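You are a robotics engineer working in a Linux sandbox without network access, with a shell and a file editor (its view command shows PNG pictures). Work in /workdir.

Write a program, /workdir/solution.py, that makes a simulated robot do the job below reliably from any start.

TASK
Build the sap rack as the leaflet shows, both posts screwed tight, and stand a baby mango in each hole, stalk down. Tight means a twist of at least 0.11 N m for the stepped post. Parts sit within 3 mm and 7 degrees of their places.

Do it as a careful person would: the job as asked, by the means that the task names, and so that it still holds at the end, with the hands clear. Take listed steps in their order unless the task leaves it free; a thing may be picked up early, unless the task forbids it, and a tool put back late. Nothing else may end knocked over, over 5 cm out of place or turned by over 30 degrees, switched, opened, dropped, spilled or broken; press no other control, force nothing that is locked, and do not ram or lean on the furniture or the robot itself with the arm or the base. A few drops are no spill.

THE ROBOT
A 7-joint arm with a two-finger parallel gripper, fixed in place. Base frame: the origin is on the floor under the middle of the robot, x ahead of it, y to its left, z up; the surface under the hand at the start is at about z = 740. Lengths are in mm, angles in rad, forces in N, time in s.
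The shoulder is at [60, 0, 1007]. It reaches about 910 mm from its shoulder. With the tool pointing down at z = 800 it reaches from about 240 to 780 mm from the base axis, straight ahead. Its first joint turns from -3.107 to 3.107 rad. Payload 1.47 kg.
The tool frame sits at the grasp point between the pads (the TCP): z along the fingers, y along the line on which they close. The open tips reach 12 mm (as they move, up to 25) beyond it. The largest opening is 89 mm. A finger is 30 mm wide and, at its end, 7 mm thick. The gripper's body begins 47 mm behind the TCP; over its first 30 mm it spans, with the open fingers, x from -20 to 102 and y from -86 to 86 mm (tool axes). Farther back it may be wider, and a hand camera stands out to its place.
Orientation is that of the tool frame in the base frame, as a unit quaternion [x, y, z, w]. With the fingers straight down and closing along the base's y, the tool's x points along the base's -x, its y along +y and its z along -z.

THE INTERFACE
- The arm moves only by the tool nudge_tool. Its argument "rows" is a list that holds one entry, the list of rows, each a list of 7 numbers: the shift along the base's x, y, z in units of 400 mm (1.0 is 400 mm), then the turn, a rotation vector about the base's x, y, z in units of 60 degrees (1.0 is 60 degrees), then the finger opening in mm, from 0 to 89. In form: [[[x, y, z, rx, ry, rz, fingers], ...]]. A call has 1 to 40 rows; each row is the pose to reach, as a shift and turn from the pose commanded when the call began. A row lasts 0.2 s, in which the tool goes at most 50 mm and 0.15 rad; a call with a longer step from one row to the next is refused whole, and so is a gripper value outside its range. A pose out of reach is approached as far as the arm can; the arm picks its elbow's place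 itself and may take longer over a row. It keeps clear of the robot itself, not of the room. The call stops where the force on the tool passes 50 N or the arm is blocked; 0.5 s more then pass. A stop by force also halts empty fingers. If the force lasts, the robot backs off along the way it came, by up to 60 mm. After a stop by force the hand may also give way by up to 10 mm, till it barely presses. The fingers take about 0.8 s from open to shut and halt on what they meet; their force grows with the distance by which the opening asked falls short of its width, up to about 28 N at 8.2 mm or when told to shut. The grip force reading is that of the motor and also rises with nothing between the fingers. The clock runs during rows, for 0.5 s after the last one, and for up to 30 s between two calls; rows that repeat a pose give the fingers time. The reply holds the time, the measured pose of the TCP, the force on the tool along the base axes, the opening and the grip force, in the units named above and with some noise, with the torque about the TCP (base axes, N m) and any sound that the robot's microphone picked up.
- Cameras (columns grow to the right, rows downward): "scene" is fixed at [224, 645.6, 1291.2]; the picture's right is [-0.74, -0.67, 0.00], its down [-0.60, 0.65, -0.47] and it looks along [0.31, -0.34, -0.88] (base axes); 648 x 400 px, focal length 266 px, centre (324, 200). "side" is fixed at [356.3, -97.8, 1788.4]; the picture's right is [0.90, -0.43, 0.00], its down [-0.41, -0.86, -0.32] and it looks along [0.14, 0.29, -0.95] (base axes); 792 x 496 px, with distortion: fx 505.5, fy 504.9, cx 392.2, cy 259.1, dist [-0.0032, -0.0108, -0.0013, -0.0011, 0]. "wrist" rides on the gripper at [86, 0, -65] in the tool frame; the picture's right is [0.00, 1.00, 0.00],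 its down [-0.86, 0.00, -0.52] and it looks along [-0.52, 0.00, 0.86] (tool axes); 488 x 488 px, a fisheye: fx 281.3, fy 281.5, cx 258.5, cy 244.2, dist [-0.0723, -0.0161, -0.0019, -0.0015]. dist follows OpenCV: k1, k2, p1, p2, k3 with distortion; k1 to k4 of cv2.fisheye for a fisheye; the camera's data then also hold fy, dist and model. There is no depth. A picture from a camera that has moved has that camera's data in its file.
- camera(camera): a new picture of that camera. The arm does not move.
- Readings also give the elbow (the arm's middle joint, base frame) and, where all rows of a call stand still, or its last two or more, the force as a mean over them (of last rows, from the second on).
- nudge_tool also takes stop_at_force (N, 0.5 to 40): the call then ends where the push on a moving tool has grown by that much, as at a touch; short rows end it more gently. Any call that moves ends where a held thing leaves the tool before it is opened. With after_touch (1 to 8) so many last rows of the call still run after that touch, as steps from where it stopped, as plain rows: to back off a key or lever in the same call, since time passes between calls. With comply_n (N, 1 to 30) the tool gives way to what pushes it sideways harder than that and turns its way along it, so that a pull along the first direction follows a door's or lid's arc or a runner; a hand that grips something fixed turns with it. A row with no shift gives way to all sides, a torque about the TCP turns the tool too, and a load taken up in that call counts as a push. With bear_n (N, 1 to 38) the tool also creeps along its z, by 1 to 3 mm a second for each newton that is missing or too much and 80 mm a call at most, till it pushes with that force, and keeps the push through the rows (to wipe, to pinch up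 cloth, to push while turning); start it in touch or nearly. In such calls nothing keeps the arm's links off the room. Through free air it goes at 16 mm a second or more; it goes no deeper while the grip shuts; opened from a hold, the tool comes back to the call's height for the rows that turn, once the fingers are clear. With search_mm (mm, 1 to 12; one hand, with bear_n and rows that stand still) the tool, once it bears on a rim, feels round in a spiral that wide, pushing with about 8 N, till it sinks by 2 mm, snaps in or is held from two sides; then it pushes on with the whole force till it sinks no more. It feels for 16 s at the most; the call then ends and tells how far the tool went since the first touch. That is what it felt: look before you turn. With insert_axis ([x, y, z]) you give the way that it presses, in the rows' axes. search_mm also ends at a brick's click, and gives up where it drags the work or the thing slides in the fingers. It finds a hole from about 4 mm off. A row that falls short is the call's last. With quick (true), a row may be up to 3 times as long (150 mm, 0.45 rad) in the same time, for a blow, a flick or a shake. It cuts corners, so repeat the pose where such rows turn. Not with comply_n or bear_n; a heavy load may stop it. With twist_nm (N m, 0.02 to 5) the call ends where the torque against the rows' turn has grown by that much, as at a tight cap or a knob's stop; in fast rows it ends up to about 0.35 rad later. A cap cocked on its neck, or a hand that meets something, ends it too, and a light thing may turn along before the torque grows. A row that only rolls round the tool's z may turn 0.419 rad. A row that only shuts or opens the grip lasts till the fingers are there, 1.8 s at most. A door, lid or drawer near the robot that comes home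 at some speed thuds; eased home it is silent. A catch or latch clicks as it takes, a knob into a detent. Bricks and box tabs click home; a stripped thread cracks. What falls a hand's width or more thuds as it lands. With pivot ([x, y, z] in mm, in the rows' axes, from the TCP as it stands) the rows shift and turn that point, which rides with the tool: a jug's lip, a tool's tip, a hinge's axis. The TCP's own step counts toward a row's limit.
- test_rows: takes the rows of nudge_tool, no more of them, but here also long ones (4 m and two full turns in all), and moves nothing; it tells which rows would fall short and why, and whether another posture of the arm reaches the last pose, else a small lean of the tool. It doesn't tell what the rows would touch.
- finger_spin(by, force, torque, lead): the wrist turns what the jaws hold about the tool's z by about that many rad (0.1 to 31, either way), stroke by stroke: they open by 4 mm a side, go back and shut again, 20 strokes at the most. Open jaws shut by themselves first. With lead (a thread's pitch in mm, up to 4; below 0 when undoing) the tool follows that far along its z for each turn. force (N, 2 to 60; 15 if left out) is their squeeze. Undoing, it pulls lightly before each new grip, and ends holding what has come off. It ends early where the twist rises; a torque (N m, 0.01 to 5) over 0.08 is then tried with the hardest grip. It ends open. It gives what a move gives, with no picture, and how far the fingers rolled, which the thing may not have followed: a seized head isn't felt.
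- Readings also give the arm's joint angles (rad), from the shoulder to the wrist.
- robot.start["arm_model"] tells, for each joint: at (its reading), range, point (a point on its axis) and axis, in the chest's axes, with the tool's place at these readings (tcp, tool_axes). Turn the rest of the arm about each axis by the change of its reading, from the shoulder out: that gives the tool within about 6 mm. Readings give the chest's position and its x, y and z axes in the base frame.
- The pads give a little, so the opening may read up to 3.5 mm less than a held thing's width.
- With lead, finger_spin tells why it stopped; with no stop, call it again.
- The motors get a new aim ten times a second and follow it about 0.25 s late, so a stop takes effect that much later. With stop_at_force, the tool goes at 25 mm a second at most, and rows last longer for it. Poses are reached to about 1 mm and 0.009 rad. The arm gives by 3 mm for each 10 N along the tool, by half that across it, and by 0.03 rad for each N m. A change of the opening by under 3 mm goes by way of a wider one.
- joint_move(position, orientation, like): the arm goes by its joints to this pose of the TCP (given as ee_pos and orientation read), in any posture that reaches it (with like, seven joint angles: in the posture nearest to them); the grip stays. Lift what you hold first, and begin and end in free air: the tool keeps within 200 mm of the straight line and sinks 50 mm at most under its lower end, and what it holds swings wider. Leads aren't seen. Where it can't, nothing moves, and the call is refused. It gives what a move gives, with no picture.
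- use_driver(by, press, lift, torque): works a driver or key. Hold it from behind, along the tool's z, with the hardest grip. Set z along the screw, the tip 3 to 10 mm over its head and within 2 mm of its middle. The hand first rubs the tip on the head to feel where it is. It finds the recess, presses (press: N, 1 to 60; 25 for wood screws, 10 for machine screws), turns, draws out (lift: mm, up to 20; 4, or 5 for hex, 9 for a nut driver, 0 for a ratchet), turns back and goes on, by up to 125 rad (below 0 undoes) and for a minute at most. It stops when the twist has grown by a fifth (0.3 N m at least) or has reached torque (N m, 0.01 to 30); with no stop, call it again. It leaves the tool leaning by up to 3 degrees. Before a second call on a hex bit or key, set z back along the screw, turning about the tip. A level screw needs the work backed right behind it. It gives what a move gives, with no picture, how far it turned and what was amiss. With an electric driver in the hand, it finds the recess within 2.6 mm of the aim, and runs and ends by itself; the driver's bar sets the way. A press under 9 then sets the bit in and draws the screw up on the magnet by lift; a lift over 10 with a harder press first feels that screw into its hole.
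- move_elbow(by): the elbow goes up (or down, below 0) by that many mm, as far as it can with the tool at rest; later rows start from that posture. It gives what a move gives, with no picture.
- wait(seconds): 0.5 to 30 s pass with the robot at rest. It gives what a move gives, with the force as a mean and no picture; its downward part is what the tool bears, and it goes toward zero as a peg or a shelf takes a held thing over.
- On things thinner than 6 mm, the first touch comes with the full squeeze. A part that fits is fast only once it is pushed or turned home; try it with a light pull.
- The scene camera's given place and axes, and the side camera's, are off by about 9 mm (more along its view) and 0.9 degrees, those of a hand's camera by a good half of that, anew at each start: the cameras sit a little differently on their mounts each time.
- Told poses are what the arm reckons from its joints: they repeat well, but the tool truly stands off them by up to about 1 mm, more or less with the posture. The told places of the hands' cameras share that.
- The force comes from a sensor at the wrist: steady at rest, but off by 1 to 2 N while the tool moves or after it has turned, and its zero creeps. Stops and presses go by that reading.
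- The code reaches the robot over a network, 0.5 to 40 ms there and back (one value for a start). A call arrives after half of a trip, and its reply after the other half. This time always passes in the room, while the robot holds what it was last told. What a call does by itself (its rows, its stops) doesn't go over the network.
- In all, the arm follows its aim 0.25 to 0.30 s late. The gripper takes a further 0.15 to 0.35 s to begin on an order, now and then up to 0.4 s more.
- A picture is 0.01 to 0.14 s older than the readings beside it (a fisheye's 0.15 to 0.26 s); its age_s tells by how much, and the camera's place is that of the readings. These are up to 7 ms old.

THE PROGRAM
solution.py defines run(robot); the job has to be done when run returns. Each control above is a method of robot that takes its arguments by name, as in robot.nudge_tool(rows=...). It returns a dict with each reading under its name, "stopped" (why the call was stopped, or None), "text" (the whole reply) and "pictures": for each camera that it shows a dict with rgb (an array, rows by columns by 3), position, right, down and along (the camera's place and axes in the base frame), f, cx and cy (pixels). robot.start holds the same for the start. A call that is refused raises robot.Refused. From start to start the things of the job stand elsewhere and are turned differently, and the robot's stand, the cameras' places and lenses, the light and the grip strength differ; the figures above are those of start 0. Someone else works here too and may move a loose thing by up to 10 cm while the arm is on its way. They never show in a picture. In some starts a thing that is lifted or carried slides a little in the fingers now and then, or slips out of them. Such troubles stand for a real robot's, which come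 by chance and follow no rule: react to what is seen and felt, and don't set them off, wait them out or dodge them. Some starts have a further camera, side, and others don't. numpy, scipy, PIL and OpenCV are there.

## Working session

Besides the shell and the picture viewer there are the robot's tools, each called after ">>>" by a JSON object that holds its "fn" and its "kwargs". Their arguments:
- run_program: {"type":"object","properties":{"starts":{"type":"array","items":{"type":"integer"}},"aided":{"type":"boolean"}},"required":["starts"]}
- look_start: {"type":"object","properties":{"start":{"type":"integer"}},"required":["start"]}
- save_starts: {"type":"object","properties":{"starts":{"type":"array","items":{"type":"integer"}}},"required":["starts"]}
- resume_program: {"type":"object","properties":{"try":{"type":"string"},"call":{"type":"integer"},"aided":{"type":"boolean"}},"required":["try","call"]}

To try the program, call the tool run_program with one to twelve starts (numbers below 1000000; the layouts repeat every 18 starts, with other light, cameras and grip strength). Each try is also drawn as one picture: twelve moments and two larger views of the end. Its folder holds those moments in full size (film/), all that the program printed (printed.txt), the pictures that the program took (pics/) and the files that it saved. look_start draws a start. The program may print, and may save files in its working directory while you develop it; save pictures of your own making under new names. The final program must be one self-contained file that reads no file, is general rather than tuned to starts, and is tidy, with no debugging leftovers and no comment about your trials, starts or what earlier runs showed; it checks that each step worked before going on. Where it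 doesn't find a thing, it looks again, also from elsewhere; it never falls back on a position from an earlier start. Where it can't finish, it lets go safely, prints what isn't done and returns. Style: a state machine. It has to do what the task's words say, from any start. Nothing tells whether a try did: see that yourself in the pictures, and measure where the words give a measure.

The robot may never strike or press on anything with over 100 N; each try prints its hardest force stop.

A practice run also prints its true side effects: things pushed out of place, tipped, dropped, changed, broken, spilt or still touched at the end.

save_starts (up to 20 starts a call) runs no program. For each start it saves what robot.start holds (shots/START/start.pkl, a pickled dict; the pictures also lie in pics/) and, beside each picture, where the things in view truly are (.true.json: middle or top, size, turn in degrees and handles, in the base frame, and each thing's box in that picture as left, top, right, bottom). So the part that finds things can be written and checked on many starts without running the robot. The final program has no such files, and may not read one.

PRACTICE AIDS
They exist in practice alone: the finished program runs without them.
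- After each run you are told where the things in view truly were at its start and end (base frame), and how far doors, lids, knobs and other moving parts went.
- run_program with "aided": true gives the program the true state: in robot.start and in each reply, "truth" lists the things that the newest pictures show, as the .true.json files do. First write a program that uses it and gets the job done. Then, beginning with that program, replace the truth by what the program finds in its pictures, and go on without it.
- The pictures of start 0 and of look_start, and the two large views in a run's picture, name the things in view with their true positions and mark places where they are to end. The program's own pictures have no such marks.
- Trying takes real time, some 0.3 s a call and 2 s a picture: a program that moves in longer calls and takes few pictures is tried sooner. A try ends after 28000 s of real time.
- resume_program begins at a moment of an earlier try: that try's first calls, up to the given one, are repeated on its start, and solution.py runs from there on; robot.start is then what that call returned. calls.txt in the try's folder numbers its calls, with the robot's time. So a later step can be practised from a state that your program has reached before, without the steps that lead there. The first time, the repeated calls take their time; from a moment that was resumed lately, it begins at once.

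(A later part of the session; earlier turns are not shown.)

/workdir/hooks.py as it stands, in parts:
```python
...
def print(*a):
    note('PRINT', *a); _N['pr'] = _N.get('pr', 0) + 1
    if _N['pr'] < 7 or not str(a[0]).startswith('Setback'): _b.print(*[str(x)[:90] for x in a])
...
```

View /workdir/v/a.png

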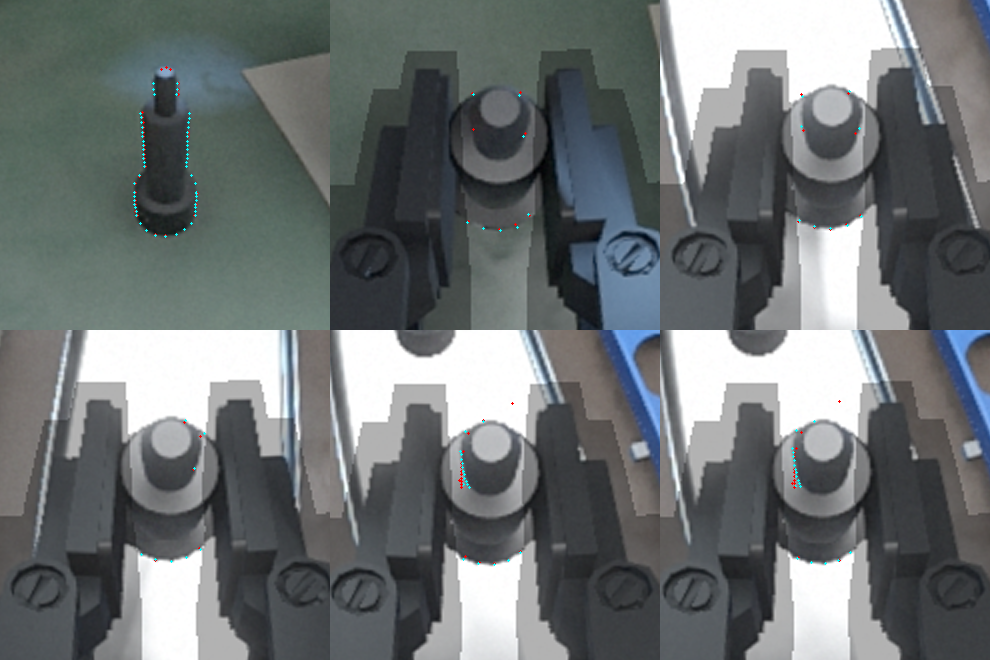

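```bash
cd /workdir && cat > t36.py <<'E'
import re,glob,sys,numpy as np
np.set_printoptions(precision=1, suppress=True, linewidth=200)
for pre in sys.argv[1:]:
  for f in sorted(glob.glob('runs/'+pre+'*/log.txt')):
    L=open(f).read().split('\n'); out=[]; prev=None
    for i,l in enumerate(L):
        if l.startswith('== grasp'): prev=None
        if '>see_in_hand' in l and i+1<len(L) and 'inhand' in L[i+1] and '| err' in l:
            g=lambda s:np.array(re.findall(r'-?[\d.]+',s),float)
            x=g(L[i+1]); err=g(l[l.index('err'):l.index('true')])
            tp=x[:3]
            if np.abs(x[3:]).max()>4.5 or np.abs(err).max()>3.2 or prev is not None and np.abs(tp-prev).max()>2: out.append(f"   {i+1} {l.split()[1]}{l.split()[2][:4]} lk{l.split('lk')[1][:4]} {x} err{err}")
            prev=tp
    print(f[5:-8]); print('\n'.join(out[:7])) if out else None
E
python3 t36.py 019 020 024
```

```text
019_start1
   66 dpost lk0.99 [ 0.2 -0.1 69.6 -0.   0.3 47.2] err[0.2 1.  0.1]
   70 dpost lk1.00 [-0.1 -0.1 69.7  0.3  0.7 47.2] err[ 0.  -0.3 -0.4]
   116 dpost lk1.00 [  1.5  -0.5  70.6  -0.6   1.  -94.5] err[ 0.2 -0.4 -0.8]
   120 dpost lk1.00 [  1.2  -0.2  70.4  -0.8   1.1 -94.5] err[ 0.1  0.4 -0. ]
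   715 mango[829 lk0.57 [-20.4   0.9  16.3  -4.7 -10.1   2. ] err[ 4.8 -3.1  3.6]
   722 mango[183 lk0.68 [-20.4   0.9  16.3  -4.7 -10.1   2. ] err[-0.4 -5.1  2.8]
019_start2
   68 dpost lk0.81 [  1.6  -0.5  67.1   1.3   3.4 -32.8] err[ 1.  -0.8  1. ]
   73 dpost lk0.81 [ -0.6  -0.5  71.9  -0.2   4.5 -32.8] err[-3.  -3.7 -4. ]
   77 dpost lk0.86 [  0.9  -0.5  69.4  -0.4   4.3 -32.7] err[-1.4 -1.9 -1.7]
   81 dpost lk0.87 [  0.2  -0.5  69.    0.    2.5 -32.7] err[-0.8 -1.4 -0.6]
   166 dpost lk0.34 [-55.7 -13.8  24.5  59.   -0.5 -18.9] err[  2.7  -6.8 -69.3]
   229 dpost lk0.90 [ 24.1  -0.8  58.6 -19.6   0.5 -47.8] err[ 0.5  1.7 -0.6]
   233 dpost lk0.96 [ 24.5  -0.7  58.5 -22.1   1.2 -46.7] err[-0.1  0.6 -0.3]
020_start10
   419 mango[ lk0.98 [ 3.8 -1.3 11.5  7.4 -0.8  3.1] err[-1.1  0.6 -0.4]
   424 mango[423 lk0.83 [ 3.8 -1.3 11.5  7.4 -0.8  3.1] err[-0.8 -1.5 -0. ]
   469 mango[749 lk0.60 [-13.7   0.9  11.1  -3.1  -5.8  -1.6] err[-1.5  1.7  4.9]
   473 mango[550 lk0.88 [-14.4   0.1  18.1  -2.5   2.1   0.2] err[ 0.7  0.2 -1.4]
020_start3
   261 mango[ lk0.93 [6.9 0.3 8.6 2.5 2.2 0.9] err[ 3.3  0.3 -0.5]
   338 mango[457 lk1.00 [ 4.1 -1.1 12.1  6.1 -0.4  2.2] err[-0.3  0.7 -0.2]
   348 mango[ lk0.81 [ 4.1 -1.1 12.1  6.1 -0.4  2.2] err[-0.1 -1.5  1.2]
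   639 mango[ lk0.89 [-16.9  -0.7  24.1   1.7  -1.7   0.1] err[-0.5 -3.9 -3.2]
020_start4
   277 dpost lk0.36 [-45.9   0.1  39.   -0.1  -0.5   0. ] err[  0.2   0.7 -72.9]
   283 dpost lk0.42 [-45.9   0.1  39.   -0.1  -0.5   0. ] err[  0.2   0.7 -72.9]
   289 dpost lk0.40 [-45.9   0.1  39.   -0.1  -0.5   0. ] err[  0.2   0.7 -72.9]
   320 dpost lk0.30 [-41.7  -0.4  47.7   0.1  -0.    0.1] err[ -0.   -0.2 -71.3]
   326 dpost lk0.34 [-41.7  -0.4  47.7   0.1  -0.    0.1] err[ -0.   -0.2 -71.3]
   332 dpost lk0.29 [-41.7  -0.4  47.7   0.1  -0.    0.1] err[ -0.   -0.2 -71.3]
   363 dpost lk0.40 [-45.1   0.7  39.5   0.   -0.1  -0.4] err[  0.6   0.4 -72.4]
020_start6
   431 mango[684 lk1.00 [  4.    2.6  10.9 -14.   -0.4  -6.3] err[-1.9 -0.4 -2.7]
   436 mango[564 lk0.86 [  6.5   0.5   9.5 -13.    0.2  -6.8] err[-0.3  0.9 -2.4]
   440 mango[618 lk0.84 [  6.5   0.5   9.5 -13.    0.2  -6.8] err[-0.2  1.  -1.8]
024_start23
   121 dpost lk0.85 [59.1 -0.5 47.7 -0.2 -1.9 -0.4] err[-1.6 -3.4 -0.7]
   459 mango[455 lk0.99 [ 3.6 -0.9 11.9  6.7 -1.1  3.5] err[-1.3  0.5 -1. ]
   466 mango[458 lk0.80 [ 3.6 -0.9 11.9  6.7 -1.1  3.5] err[-0.5  0.8  0.1]
024_start26
   189 dpost lk1.00 [-2.4 -0.3 68.9  0.4 -5.1 -0. ] err[ 1.8 -0.7  0.1]
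   193 dpost lk0.95 [-2.9 -0.6 68.2  0.5 -7.  -0. ] err[ 2.4 -2.6  0.1]
024_start31
   189 dpost lk0.70 [-70.4   0.2  55.1  -0.3  -3.7  -0.9] err[  1.7  -1.5 -11.4]
   193 dpost lk0.70 [-80.4   1.5  61.5   0.9  -6.8   1.5] err[  3.8  -6.  -23.8]
   197 dpost lk0.70 [-90.7   1.5  67.3   0.8  -9.5   1.3] err[  3.2 -12.7 -34.9]
   203 dpost lk0.65 [-90.7   1.6  67.4   0.8  -9.5   1.3] err[  3.2 -12.8 -35. ]
   207 dpost lk0.68 [-100.5    1.8   73.5    0.5  -12.1    0.6] err[ 12.5 -14.5 -46.2]
   211 dpost lk0.63 [-100.8    1.9   73.6    0.4  -12.1    0.4] err[  8.  -19.7 -44.8]
   246 dpost lk0.84 [ 4.  -0.4 69.   0.9  3.6 -0.1] err[1.4 0.9 4.8]
024_start34
024_start40
   163 dpost lk0.76 [-41.8  -0.2  48.5   0.1  -0.2   0.1] err[0.8 0.  0.1]
   258 trail lk0.99 [-39.6  -0.1  35.9   0.3   5.5  -0.1] err[ 0.4 -0.2 -1.4]
   262 trail lk0.99 [-39.3  -0.   36.1   0.1   5.5  -0.1] err[-0.3 -0.1 -1.4]
   514 mango[ lk1.00 [ 3.7 -1.2 11.8  6.2 -0.5  2.9] err[ 0.9 -0.4  0. ]
   519 mango[461 lk0.92 [ 8.2  0.5 13.3  6.1  1.7  2.6] err[ 0.9 -0.7 -0.4]
   523 mango[462 lk0.92 [ 8.2  0.5 13.3  6.1  1.7  2.6] err[ 1.  -0.4 -0.8]
024_start42
   404 mango[232 lk0.75 [-2.9  1.3 13.9 -6.8  0.3  4.3] err[-0.5  1.  -1.4]
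   411 mango[457 lk0.89 [-2.9  1.3 13.9 -6.8  0.3  4.3] err[1.5 0.4 0.1]
   625 mango[418 lk0.95 [ 3.5  0.1 15.5 -3.6 -4.9 -2.5] err[ 1.1  1.1 -4.3]
   631 mango[511 lk0.85 [ 3.5  0.1 15.5 -3.6 -4.9 -2.5] err[ 3.1  3.4 -2.1]
024_start46
   434 mango[753 lk0.62 [-17.8  -0.6   4.8  -4.3 -30.7   0.8] err[ 1.1 -2.1 12.1]
   438 mango[550 lk0.88 [-15.3  -1.6  -2.5  -4.8 -41.7   1.7] err[-8.1 -0.1 17.3]
   442 mango[551 lk0.88 [-15.3  -1.6  -2.5  -4.8 -41.7   1.7] err[-9.3 -6.8 15.1]
   543 mango[197 lk0.84 [ 1.4  0.8 19.6 -0.9 -3.   0.3] err[ 0.4  0.6 -4.8]
   547 mango[476 lk0.76 [ 1.4  0.8 19.6 -0.9 -3.   0.3] err[1.5 3.5 0.1]
024_start50
```

```bash
cd /workdir && ls && wc -l src/*.py hooks.py && cat build.sh ed.py && cat src/a_head.py src/b_shapes.py
```

```text
build.sh
core.py
dev.py
ed.py
exp1.py
exp10.py
exp11.py
exp12.py
exp2.py
exp3.py
exp30.py
exp4.py
exp5.py
exp6.py
exp7.py
exp8.py
exp9.py
hooks.py
kin.py
lg.sh
lib0.py
mango.pkl
mount22.pkl
mount24.pkl
mount28.pkl
mount30.pkl
mount32.pkl
mount35.pkl
mount5.pkl
o1.txt
o2.txt
pics
rp.py
runs
shapefit.py
shots
sm.sh
snap.py
solution.py
src
src_old1
src_old2
start0
t1.py
t10.py
t11.py
t12.py
t13.py
t14.py
t15.py
t16.py
t17.py
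t18.py
t19.py
t2.py
t20.py
t21.py
t22.py
t23.py
t24.py
t25.py
t26.py
t27.py
t28.py
t29.py
t3.py
t30.py
t31.py
t32.py
t33.py
t34.py
t35.py
t36.py
t4.py
t5.py
t6.py
t7.py
t8.py
t9.py
tools.py
truth.py
v
  102 src/a_head.py
  281 src/b_shapes.py
  200 src/c_vision.py
  236 src/d_find.py
  134 src/e_arm.py
  153 src/f_plan.py
  238 src/g_parts.py
  519 src/h_job.py
  105 hooks.py
 1968 total
#!/bin/bash
cd /workdir; cat src/[a-z]_*.py > core.py; cat core.py hooks.py > solution.py; python3 -c "import core"
def sub(f,a,b):
    f='/workdir/src/'+[x for x in __import__('os').listdir('/workdir/src') if x.startswith(f)][0]
    s=open(f).read(); assert s.count(a)==1,(f,s.count(a),a); open(f,'w').write(s.replace(a,b))
"""Builds the sap rack and stands a baby mango, stalk down, in each of its holes.

Lengths are in mm, angles in rad, forces in N. Poses are 4 x 4 matrices in the base frame.
"""
import itertools
from dataclasses import dataclass, field
from functools import cached_property, lru_cache

import cv2
import numpy as np
from scipy.spatial.transform import Rotation

UP = np.array([0.0, 0.0, 1.0])
TABLE = 740.0


# ---------------------------------------------------------------- geometry

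def pose(rotation=np.eye(3), position=(0, 0, 0)):
    T = np.eye(4)
    T[:3, :3], T[:3, 3] = rotation, position
    return T


def turn(vector):
    return Rotation.from_rotvec(vector).as_matrix()


HALF_TURN = pose(turn(np.pi * UP))


def turn_between(A, B):
    """The rotation vector that takes the orientation of pose A to that of pose B."""
    return Rotation.from_matrix(B[..., :3, :3] @ np.swapaxes(A[..., :3, :3], -1, -2)).as_rotvec()


def flat_pose(position, yaw):
    return pose(turn(yaw * UP), position)


def axes_pose(x, z, position):
    """The pose with this z axis and with its x axis as near to x as can be."""
    z = unit(z)
    y = unit(np.cross(z, x))
    return pose(np.column_stack([np.cross(y, z), y, z]), position)


def hand_down(position, yaw, pitch=0.0):
    """A tool pose with the fingers down, and leaning by pitch toward yaw, where its camera looks."""
    return pose(turn(yaw * UP) @ turn([0, -pitch, 0]) @ np.diag([-1.0, 1, -1]), position)


def shifted(T, shift):
    T = np.array(T)
    T[..., :3, 3] += shift
    return T


def stepped(T, step):
    """T after a shift and a turn about its own origin, both along the base axes."""
    return pose(turn(step[3:]) @ T[:3, :3], T[:3, 3] + step[:3])


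def inverse(T):
    return pose(T[:3, :3].T, -T[:3, :3].T @ T[:3, 3])


def place(T, points):
    return np.asarray(points) @ T[:3, :3].T + T[:3, 3]


def place_each(poses, points):
    return points @ poses[:, :3, :3].transpose(0, 2, 1) + poses[:, None, :3, 3]


def local(T, points):
    return (np.asarray(points) - T[:3, 3]) @ T[:3, :3]


def length(v):
    return np.sqrt(np.sum(np.square(v), axis=-1))


def unit(v):
    v = np.asarray(v, float)
    return v / (length(v)[..., None] + 1e-12)


def degrees(*values):
    return np.radians(values)


def full_turn(step, upto=360):
    return np.radians(np.arange(0, upto, step))


def heading(v):
    return np.arctan2(v[1], v[0])


def angle_between(a, b):
    return np.arccos(np.clip(unit(a) @ unit(b), -1, 1))


# ---------------------------------------------------------------- shapes of the things

def block(*excess):
    """Signed distance to a solid, from how far a point lies beyond each of its bounds."""
    excess = np.broadcast_arrays(*excess)
    outside = np.sqrt(sum(np.maximum(e, 0) ** 2 for e in excess))
    return outside + np.minimum(np.maximum.reduce(excess), 0)


def span(value, low, high):
    return np.maximum(low - value, value - high)


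def segment(start, end, spacing):
    start, end = np.array(start, float), np.array(end, float)
    count = max(1, int(length(end - start) / spacing))
    points = start + np.outer((np.arange(count) + 0.5) / count, end - start)
    return np.hstack([points, np.tile(unit(end - start), (count, 1))])


def circle(x, z, radius, count):
    a = (np.arange(count) + 0.5) * 2 * np.pi / count
    c, s = np.cos(a), np.sin(a)
    return np.column_stack([x + radius * c, radius * s, z + 0 * a, -s, c, 0 * a])


class Shape:
    """A rigid body: a signed distance, and edges (point, tangent) that may form its outline."""
    cue = 'light'
    berth = 0.0
    middle = np.zeros(3)
    edges = np.zeros((0, 6))

    def distance(self, p):
        raise NotImplementedError

    @cached_property
    def skin(self):
        """Points all over the surface."""
        return np.vstack([self.outline(eye)[0][::3] for eye in 1000 * np.eye(3) + 1])

    @cached_property
    def size(self):
        return length(self.skin - self.middle).max()

    def gripped(self, across, gap):
        """The shape as it is between pads that close along `across`."""
        return self

    def edges_from(self, eye):
        return self.edges

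    def outline(self, eye):
        """Points of the outline as seen from eye, with their outward normals."""
        edges = self.edges_from(eye)
        points, ray = edges[:, :3], unit(edges[:, :3] - eye)
        normal = np.cross(edges[:, 3:], ray)
        clear = length(normal) > 0.25
        points, ray, normal = points[clear], ray[clear], unit(normal[clear])
        along = (ray[:, None] * np.arange(-28, 28.1, 0.8)[:, None]).astype(np.float32)

        def meets(start, rows):
            return self.distance(start[rows, None].astype(np.float32) + along[rows]).min(1) < 0

        every = np.ones(len(points), bool)
        ahead, behind = meets(points + 0.7 * normal, every), meets(points - 0.7 * normal, every)
        normal[ahead] *= -1
        rim = ahead != behind
        rim[rim] = ~meets(points + 2.5 * normal, rim)
        return points[rim], normal[rim]


class Rail(Shape):
    """A channel with five holes and an eye at each end. Origin: the middle of its underside."""
    HALF, HEIGHT, PLATE, WALL, WALL_HALF, PITCH, EYE_AT = 224.0, 18.0, 4.0, 3.6, 184.0, 76.0, 208.0

    def __init__(self, name, cue, width, hole, eye, collar, seat):
        self.name, self.cue, self.width, self.seat = name, cue, width, seat
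        self.hole, self.eye, self.collar = hole / 2, eye / 2, collar / 2
        x, y, w, edges = self.HALF, width / 2, self.WALL_HALF, []
        lower = [0] if cue == 'blue' else []        # a white rail's shaded sides show no clear lower edge
        for z in lower + [self.PLATE]:
            edges += [circle(k * self.PITCH, z, self.hole, 20) for k in range(-2, 3)]
            for s in (-1, 1):
                edges.append(segment((s * x, -y, z), (s * x, y, z), 7))
                edges += [segment((s * w, t * y, z), (s * x, t * y, z), 10) for t in (-1, 1)]
                if not collar:
                    edges.append(circle(s * self.EYE_AT, z, self.eye, 12))
        for s in (-1, 1):
            for at, z in [(y, z) for z in lower + [self.HEIGHT]] + [(y - self.WALL, self.HEIGHT)]:
                edges.append(segment((-w, s * at, z), (w, s * at, z), 12))
        self.edges = np.vstack(edges)

    def distance(self, p):
        x, y, z = np.abs(p[..., 0]), np.abs(p[..., 1]), p[..., 2]
        to_hole = np.hypot(x - self.PITCH * np.minimum(np.round(x / self.PITCH), 2), y)
        to_eye = np.hypot(x - self.EYE_AT, y)
        half = self.width / 2
        bounds = np.maximum.reduce([x - self.HALF, y - half, self.hole - to_hole, self.eye - to_eye])
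        d = np.minimum(block(bounds, span(z, 0, self.PLATE)),
                       block(x - self.WALL_HALF, span(y, half - self.WALL, half), span(z, 0, self.HEIGHT)))
        if self.collar:
            d = np.minimum(d, block(span(to_eye, self.eye, self.collar), span(z, 0, 17)))
        return d


class Tray(Shape):
    """The drip tray. Origin: the middle of its underside."""
    name = 'drip tray'
    HALF, HALF_WIDTH, HEIGHT, FLOOR, STUD_TOP = 235.0, 55.0, 16.0, 4.0, 15.0

    def __init__(self):
        x, y, z = self.HALF, self.HALF_WIDTH, self.HEIGHT - 1
        self.edges = np.vstack([part for s in (-1, 1) for part in (
            segment((15 - x, s * y, z), (x - 15, s * y, z), 10), segment((s * x, 15 - y, z), (s * x, y - 15, z), 4))])

    def distance(self, p):
        rim = np.maximum(np.abs(p[..., 0]) - self.HALF, np.abs(p[..., 1]) - self.HALF_WIDTH)
        return np.minimum(block(rim, span(p[..., 2], 0, self.FLOOR)),
                          block(span(rim, -7, 0), span(p[..., 2], 0, self.HEIGHT)))

    def outline(self, eye):
        points, tangent = self.edges[:, :3], self.edges[:, 3:]
        normal = unit(np.cross(tangent, points - eye))
        outward = np.cross(tangent, UP)
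        outward *= np.sign(np.sum(outward * points, 1))[:, None]
        return points, normal * np.sign(np.sum(normal * outward, 1))[:, None]


class Post(Shape):
    """The stepped post. Origin: the middle of its foot's underside, z toward the pin."""
    name = 'stepped post'
    cue = 'dark'
    STEPS = ((16.0, 0.0, 22.0), (10.0, 22.0, 80.0), (5.0, 80.0, 97.0), (3.0, 97.0, 102.0))
    HEIGHT, SHAFT = 102.0, 20.0
    middle = np.array([0, 0, 40.0])

    def distance(self, p):
        r = np.hypot(p[..., 0], p[..., 1])
        return np.minimum.reduce([block(r - radius, span(p[..., 2], low, high)) for radius, low, high in self.STEPS])

    def edges_from(self, eye):
        edges = [circle(0, z, 15.6, 18) for z in (0.4, 21.6)] + [circle(0, 79.2, 9.4, 12), circle(0, 101.7, 2.2, 6)]
        for radius, low, high in self.STEPS[:3]:
            spread = np.arccos(min(1, radius / (np.hypot(*eye[:2]) + 1e-9)))
            for a in heading(eye) + np.array([-spread, spread]):
                x, y = radius * np.cos(a), radius * np.sin(a)
                edges.append(segment((x, y, low + 1), (x, y, high - 1), 3))
        return np.vstack(edges)


class Mango(Shape):
    """A baby mango. Origin: its middle, z from the stalk to the tip, x to where both ends bend."""
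    name = 'baby mango'
    cue = 'green'
    HALF, FLATNESS = 54.6, 0.9
    SEAT_POINT = np.array([3.0, 0, -43.0])      # the middle of the girth on which it sits in a hole
    WIDE = (-2.0, -2.1, 5.8, -4.35, 26.6)
    BEND = (2.2, 2.75, 5.5, -0.35, -0.45)

    def __init__(self):
        t, a = np.meshgrid(np.sin(np.linspace(-1.54, 1.54, 51)), np.arange(60) * np.pi / 30, indexing='ij')
        self.grid = self.surface(t, a)
        self.normals = unit(np.cross(self.surface(t, a + 1e-4) - self.grid, self.surface(t + 1e-6, a) - self.grid))

    def surface(self, t, a):
        radius = np.polyval(self.WIDE, t) * np.sqrt(1 - t * t)
        return np.stack([np.polyval(self.BEND, t) + radius * np.cos(a), self.FLATNESS * radius * np.sin(a), self.HALF * t], -1)

    def distance(self, p):
        t = p[..., 2] / self.HALF
        wide = np.polyval(self.WIDE, np.clip(t, -1, 1))
        x, y = (p[..., 0] - np.polyval(self.BEND, np.clip(t, -1, 1))) / wide, p[..., 1] / (self.FLATNESS * wide)
        k = np.sqrt(x * x + y * y + t * t) + 1e-6
        return k * (k - 1) / (np.sqrt((x / wide) ** 2 + (y / (self.FLATNESS * wide)) ** 2 + (t / self.HALF) ** 2) + 1e-9)

    def width_between(self, hold):
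        """How wide it is where the pads of a tool at this pose would meet it."""
        x, y, z = local(hold, self.grid.reshape(-1, 3)).T
        between = y[(np.abs(x) < 15) & (z < finger_reach(50) + 5.5)]
        return np.ptp(between) if len(between) else 50.0

    def gripped(self, across, gap):
        squeezed, depth = Mango(), self.grid @ across
        squeezed.grid = self.grid - max(1 - (gap + 0.6) / np.ptp(depth), 0) * (depth - (depth.max() + depth.min()) / 2)[..., None] * across
        return squeezed

    def outline(self, eye):
        points, normals = self.grid.reshape(-1, 3), self.normals.reshape(-1, 3)
        seen = local(axes_pose([0.6, 0.7, 0.4], -eye, eye), points)
        hull = cv2.convexHull((1000 * seen[:, :2] / seen[:, 2:]).astype(np.float32), returnPoints=False)[:, 0]
        return points[hull], normals[hull]


class Leaflet(Shape):
    """A stiff sheet that leans on a strut. Origin: the middle of its lower edge, y to its back."""
    name = 'leaflet'
    cue = 'colour'
    berth = 15.0
    HALF, BACK, HEIGHT, DEPTH = 210.0, 134.0, 265.0, 193.0

    def __init__(self):
        x, y, z = self.HALF, self.BACK, self.HEIGHT
        corners = [(-x, 0, 0), (x, 0, 0), (x, y, z), (-x, y, z)]
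        self.edges = np.vstack([segment(corners[k - 1], corners[k], 10) for k in range(4)])

    def distance(self, p):
        front = (p[..., 2] * self.BACK - p[..., 1] * self.HEIGHT) / np.hypot(self.BACK, self.HEIGHT)
        return block(np.abs(p[..., 0]) - self.HALF, np.maximum(front, p[..., 2] - self.HEIGHT), p[..., 1] - self.DEPTH)

    def outline(self, eye):
        points = self.edges[:, :3]
        normal = unit(np.cross(self.edges[:, 3:], points - eye))
        return points, normal * np.sign(np.sum(normal * (points - points.mean(0)), 1))[:, None]


class Slab(Shape):
    """A box. Origin: the middle of its underside."""
    name = 'slab'
    cue = 'colour'

    def __init__(self, half_x, half_y, height, berth=0.0):
        self.half, self.height, self.berth = np.array([half_x, half_y]), height, berth
        corners = [(-half_x, -half_y, height), (half_x, -half_y, height), (half_x, half_y, height), (-half_x, half_y, height)]
        self.edges = np.vstack([segment(corners[k - 1], corners[k], 15) for k in range(4)])

    def distance(self, p):
        return block(np.abs(p[..., 0]) - self.half[0], np.abs(p[..., 1]) - self.half[1], span(p[..., 2], 0, self.height))

    outline = Leaflet.outline


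REST = Rail('rest rail', 'blue', width=56.0, hole=39.5, eye=22.0, collar=0.0, seat=22.0)
GUIDE = Rail('guide rail', 'light', width=78.0, hole=62.0, eye=12.0, collar=18.0, seat=80.0)
TRAY, POST, MANGO, LEAFLET, BOARD = Tray(), Post(), Mango(), Leaflet(), Slab(450.0, 180.0, 8.0)
SHIRTS = Slab(143.0, 186.0, 40.0, berth=6.0)


@dataclass(eq=False)
class Thing:
    """A shape at a pose. Its riders are the parts fitted to it, which move with it."""
    shape: Shape
    pose: np.ndarray
    riders: list = field(default_factory=list)
    likeness: float = 0.0
    setbacks: int = 0
    straightenings: int = 0
    inspected: bool = False
    came_from: np.ndarray = 0.0
    doubted_at: np.ndarray = 0.0

    def move_to(self, new_pose):
        for rider in self.riders:
            rider.pose = new_pose @ inverse(self.pose) @ rider.pose
        self.pose = new_pose

    @property
    def pieces(self):
        """The thing and those of its riders that are firmly part of it."""
        return [self] + [rider for rider in self.riders if rider.shape is not MANGO]

    @property
    def at(self):
        return self.pose[:3, 3]

    @property
    def middle(self):
        return place(self.pose, self.shape.middle)

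    @property
    def axis(self):
        return self.pose[:3, 2]

    @property
    def stands(self):
        return self.axis[2] > 0.8

    def distance(self, points):
        return self.shape.distance(local(self.pose, points))
```

```bash
cd /workdir && cat src/c_vision.py
```

```text
# ---------------------------------------------------------------- pictures

CUES = {'light': (0.33, 0.33, 0.33), 'dark': (-0.1, -0.9, 0.1), 'blue': (-1, 0, 1), 'green': (-1.7, 2.4, -0.7),
        'not blue': (-0.5, 2, -1.5), 'paper': (2, -1.3, 0), 'orange': (1, -0.5, -0.5),
        'colour': ((0.27, 0.27, 0.27), (-1.6, 1.6, 0), (0, 1, -1))}


def finger_reach(gap):
    """How far the fingertips stand beyond the TCP at this opening."""
    return 25 - 13 * (max(gap - 5, 0) / 84) ** 2.2


def hand_boxes(gap):
    """The fingers, their links and the palm as (low corner, high corner) in the tool frame."""
    y, tip = gap / 2, finger_reach(gap)
    side = [((-15, y, tip - 12), (15, y + 7, tip)), ((-15, y, tip - 38), (15, y + 12, tip - 12)),
            ((-15, y - 3, tip - 52), (15, y + 21, tip - 36)), ((-9, y, tip - 90), (9, y + 43, tip - 48))]
    mirrored = [((a[0], -b[1], a[2]), (b[0], -a[1], b[2])) for a, b in side]
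    return side + mirrored + [((-24, y, -100), (24, y + 26, -47)) for y in (-52, -26, 0, 26)]


def sample(image, uv):
    uv = np.asarray(uv, np.float32)
    grid = uv.reshape(-1, uv.shape[-2], 2) if uv.ndim > 2 else uv[:, None]
    values = cv2.remap(image, grid, None, cv2.INTER_LINEAR, borderMode=cv2.BORDER_CONSTANT)
    return values.reshape(uv.shape[:-1] + image.shape[2:])


def camera_pose(picture):
    return axes_pose(picture['right'], picture['along'], picture['position'])


class View:
    """A picture by the hand's fisheye. `mount` corrects its told pose, alike for all pictures."""

    def __init__(self, picture, mount, tool, gap):
        self.told = camera_pose(picture)
        self.mount, self.tool = mount, tool
        self.focal = np.array([picture['f'], picture.get('fy', picture['f'])])
        self.centre = np.array([picture['cx'], picture['cy']])
        self.bend = picture['dist'][:4]
        self.rgb = cv2.GaussianBlur(picture['rgb'].astype(np.float32) / 255, (0, 0), 0.6)
        self.cues = {}
        self.open = np.zeros(self.rgb.shape[:2], np.float32)
        self.open[4:-4, 4:-4] = 1
        self.mask_hand(gap)

    @property
    def pose(self):
        return self.told @ self.mount.correction

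    def project(self, points):
        p = local(self.pose, points)
        radius = length(p[..., :2]) + 1e-9
        angle = np.arctan2(radius, p[..., 2])
        bent = np.where(angle < 1.3, angle * np.polyval([*self.bend[::-1], 1], angle ** 2), 3 * angle)
        return self.centre + self.focal * p[..., :2] * (bent / radius)[..., None]

    def mask_hand(self, gap):
        rows, columns = np.indices(self.open.shape)
        self.open[np.hypot(columns - self.centre[0], rows - self.centre[1]) > 0.92 * self.focal[0]] = 0
        slack = 1.5 if self.mount.known else 6.0
        for low, high in hand_boxes(gap):
            ticks = [np.linspace(a - slack, b + slack, 4) for a, b in zip(low, high)]
            uv = self.project(place(self.tool, np.array(list(itertools.product(*ticks)))))
            cv2.fillConvexPoly(self.open, cv2.convexHull(np.round(uv).astype(np.int32)), 0)

    def cue(self, name):
        """A picture in which the named quality of a thing is high."""
        if name not in self.cues:
            self.cues[name] = np.log(self.rgb + 0.035) @ np.array(CUES[name], np.float32).T
            if name == 'green':
                self.cues[name] = np.minimum(self.cues[name], self.cue('not blue') + 0.45)
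        return self.cues[name]

    def plan(self, image, points):
        """The image at these points in space, and whether each of them is in sight."""
        uv = self.project(points)
        return sample(image, uv), sample(self.open, uv) > 0.99


@dataclass
class Mount:
    correction: np.ndarray
    known: bool = False


# ---------------------------------------------------------------- fitting shapes to pictures

@dataclass
class Match:
    """Outline points, the pixels that each moves per mm, and how far off its edge was found."""
    points: np.ndarray
    slope: np.ndarray
    offset: np.ndarray
    strength: np.ndarray


def visible_outline(thing, view, others):
    eye = view.pose[:3, 3]
    points, normals = thing.shape.outline(local(thing.pose, eye))
    world = place(thing.pose, points)
    keep = sample(view.open, view.project(world)) > 0.99 if len(world) else np.zeros(0, bool)
    for other in others:
        sight = thing.middle - eye
        nearest = eye + sight * np.clip((other.middle - eye) @ sight / (sight @ sight), 0, 1)
        if other is not thing and keep.any() and length(other.middle - nearest) < other.shape.size + thing.shape.size:
            rays = world[keep, None] + unit(eye - world[keep])[:, None] * np.arange(3, 140, 3.0)[:, None]
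            keep[keep] = other.distance(rays).min(1) > 1.0
    return points[keep], normals[keep]


def match_edges(thing, view, outline, reach):
    """Looks across the outline, `reach` pixels to each side, for the picture's edges."""
    points, normals = place(thing.pose, outline[0]), outline[1] @ thing.pose[:3, :3].T
    uv = view.project(points)
    jacobian = np.stack([view.project(points + step) - uv for step in 0.1 * np.eye(3)], -1) * 10
    tangent = np.einsum('nij,nj->ni', jacobian, unit(np.cross(normals, points - view.pose[:3, 3])))
    across = unit(np.column_stack([tangent[:, 1], -tangent[:, 0]]))
    across *= np.sign(np.einsum('ni,nij,nj->n', across, jacobian, normals))[:, None]
    ticks = np.arange(-reach - 2.5, reach + 2.6, 0.5)
    lines = uv[:, None] + ticks[:, None] * across[:, None]

    def profile(image):
        return sum(sample(image, lines + k * unit(tangent)[:, None]) for k in (-1, 0, 1)) / 3

    cue = profile(view.cue(thing.shape.cue))
    rise = cue[:, :-4] - cue[:, 4:]
    rise = length(rise) if rise.ndim == 3 else rise
    rise = (rise * (sample(view.open, lines)[:, 2:-2] > 0.99))[:, 3:-3]
    middle = ticks[5:-5]
    appeal = np.sqrt(np.maximum(rise, 0)) * np.exp(-0.5 * (middle / (reach + 1)) ** 2)
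    if thing.shape is TRAY:                     # the outermost of the rim's several edges
        appeal = (rise > 0.1) * (rise >= cv2.dilate(rise, np.ones((1, 3)))) * (middle + reach + 1)
    best = np.argmax(appeal, 1)
    rows = np.arange(len(points))[:, None]
    strength = rise[rows[:, 0], best] * (best > 0) * (best < len(middle) - 1)
    colours = profile(view.rgb)[rows, best[:, None] + np.arange(1, 10)]
    steps = np.maximum(np.einsum('nkc,nc->nk', np.diff(colours, axis=1), colours[:, -1] - colours[:, 0]), 0) ** 2
    offset = middle[best] + steps @ np.arange(-1.75, 2, 0.5) / (steps.sum(1) + 1e-12)
    return Match(points, np.einsum('ni,nij->nj', across, jacobian), offset, strength)


def held_near(start, shift, tilt, spin=None, height=None, pivot=(0, 0, 0)):
    """A prior that keeps a thing near a pose: its point `pivot` in place, and its tilt and spin about its own z axis."""
    weights = np.zeros((6, 6))
    weights[:3] = np.hstack([np.eye(3), np.cross(np.eye(3), start[:3, :3] @ pivot).T]) / np.array([[shift], [shift], [height or shift]])
    weights[3:, 3:] = np.diag(1 / np.array([tilt, tilt, spin or tilt])) @ start[:3, :3].T
    return start, weights


def fit(things, views, priors, reaches=(8, 4, 2), others=(), mount=None):
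    """Moves the things (and the camera's mount, if given) till their outlines meet the pictures' edges."""
    size = 6 * len(things) + 6
    for reach in reaches:
        pairs = [(k, piece, view, visible_outline(piece, view, others))
                 for k, thing in enumerate(things) for piece in thing.pieces for view in views]
        for _ in range(3):
            rows, offsets, weights = [np.zeros((0, size))], [[]], [[]]
            for k, piece, view, outline in pairs:
                if len(outline[0]) < 4:
                    continue
                m = match_edges(piece, view, outline, reach)
                row = np.zeros((len(m.points), size))
                row[:, 6 * k:6 * k + 6] = np.hstack([m.slope, np.cross(m.points - things[k].at, m.slope)])
                if view.mount is mount:
                    R, eye = view.pose[:3, :3], view.pose[:3, 3]
                    row[:, -6:] = -np.hstack([m.slope @ R, np.cross(m.points - eye, m.slope) @ R])
                rows.append(row)
                offsets.append(m.offset)
                weights.append(np.clip(m.strength / 0.25, 0, 1))
            A, b, w = np.vstack(rows), np.concatenate(offsets), np.concatenate(weights)
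            pulls = [(k, weight, np.r_[start[:3, 3] - things[k].at, turn_between(things[k].pose, start)])
                     for k, (start, weight) in enumerate(priors)]
            drift = np.zeros(6) if mount is None else -np.r_[mount.correction[:3, 3], turn_between(pose(), mount.correction)]
            pulls.append((len(things), np.diag([1 / 6] * 3 + [1 / 0.015] * 3), drift))
            H, g = np.zeros((size, size)), np.zeros(size)
            for k, weight, error in pulls:
                H[6 * k:6 * k + 6, 6 * k:6 * k + 6] = weight.T @ weight
                g[6 * k:6 * k + 6] = weight.T @ weight @ error
            step = np.zeros(size)
            for scale in (0.6, 0.3, 0.2, 0.2):
                robust = w / (1 + ((b - A @ step) / (0.2 + scale * reach)) ** 2) ** 2
                step = np.linalg.solve(H + A.T @ (A * robust[:, None]), g + A.T @ (robust * b))
            for k, thing in enumerate(things):
                thing.move_to(stepped(thing.pose, step[6 * k:6 * k + 6]))
            if mount is not None:
                mount.correction = mount.correction @ stepped(pose(), step[-6:])


def edge_support(thing, view, others=()):
    """The share of the outline in sight that lies on an edge, and how many points are in sight."""
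    outline = visible_outline(thing, view, others)
    if len(outline[0]) < 4:
        return 0.0, 0
    m = match_edges(thing, view, outline, 4)
    near = np.abs(m.offset) < np.maximum(1.2, 0.9 * length(m.slope))
    return float(np.mean(np.clip(m.strength / 0.2, 0, 1) * near)), len(m.offset)
```

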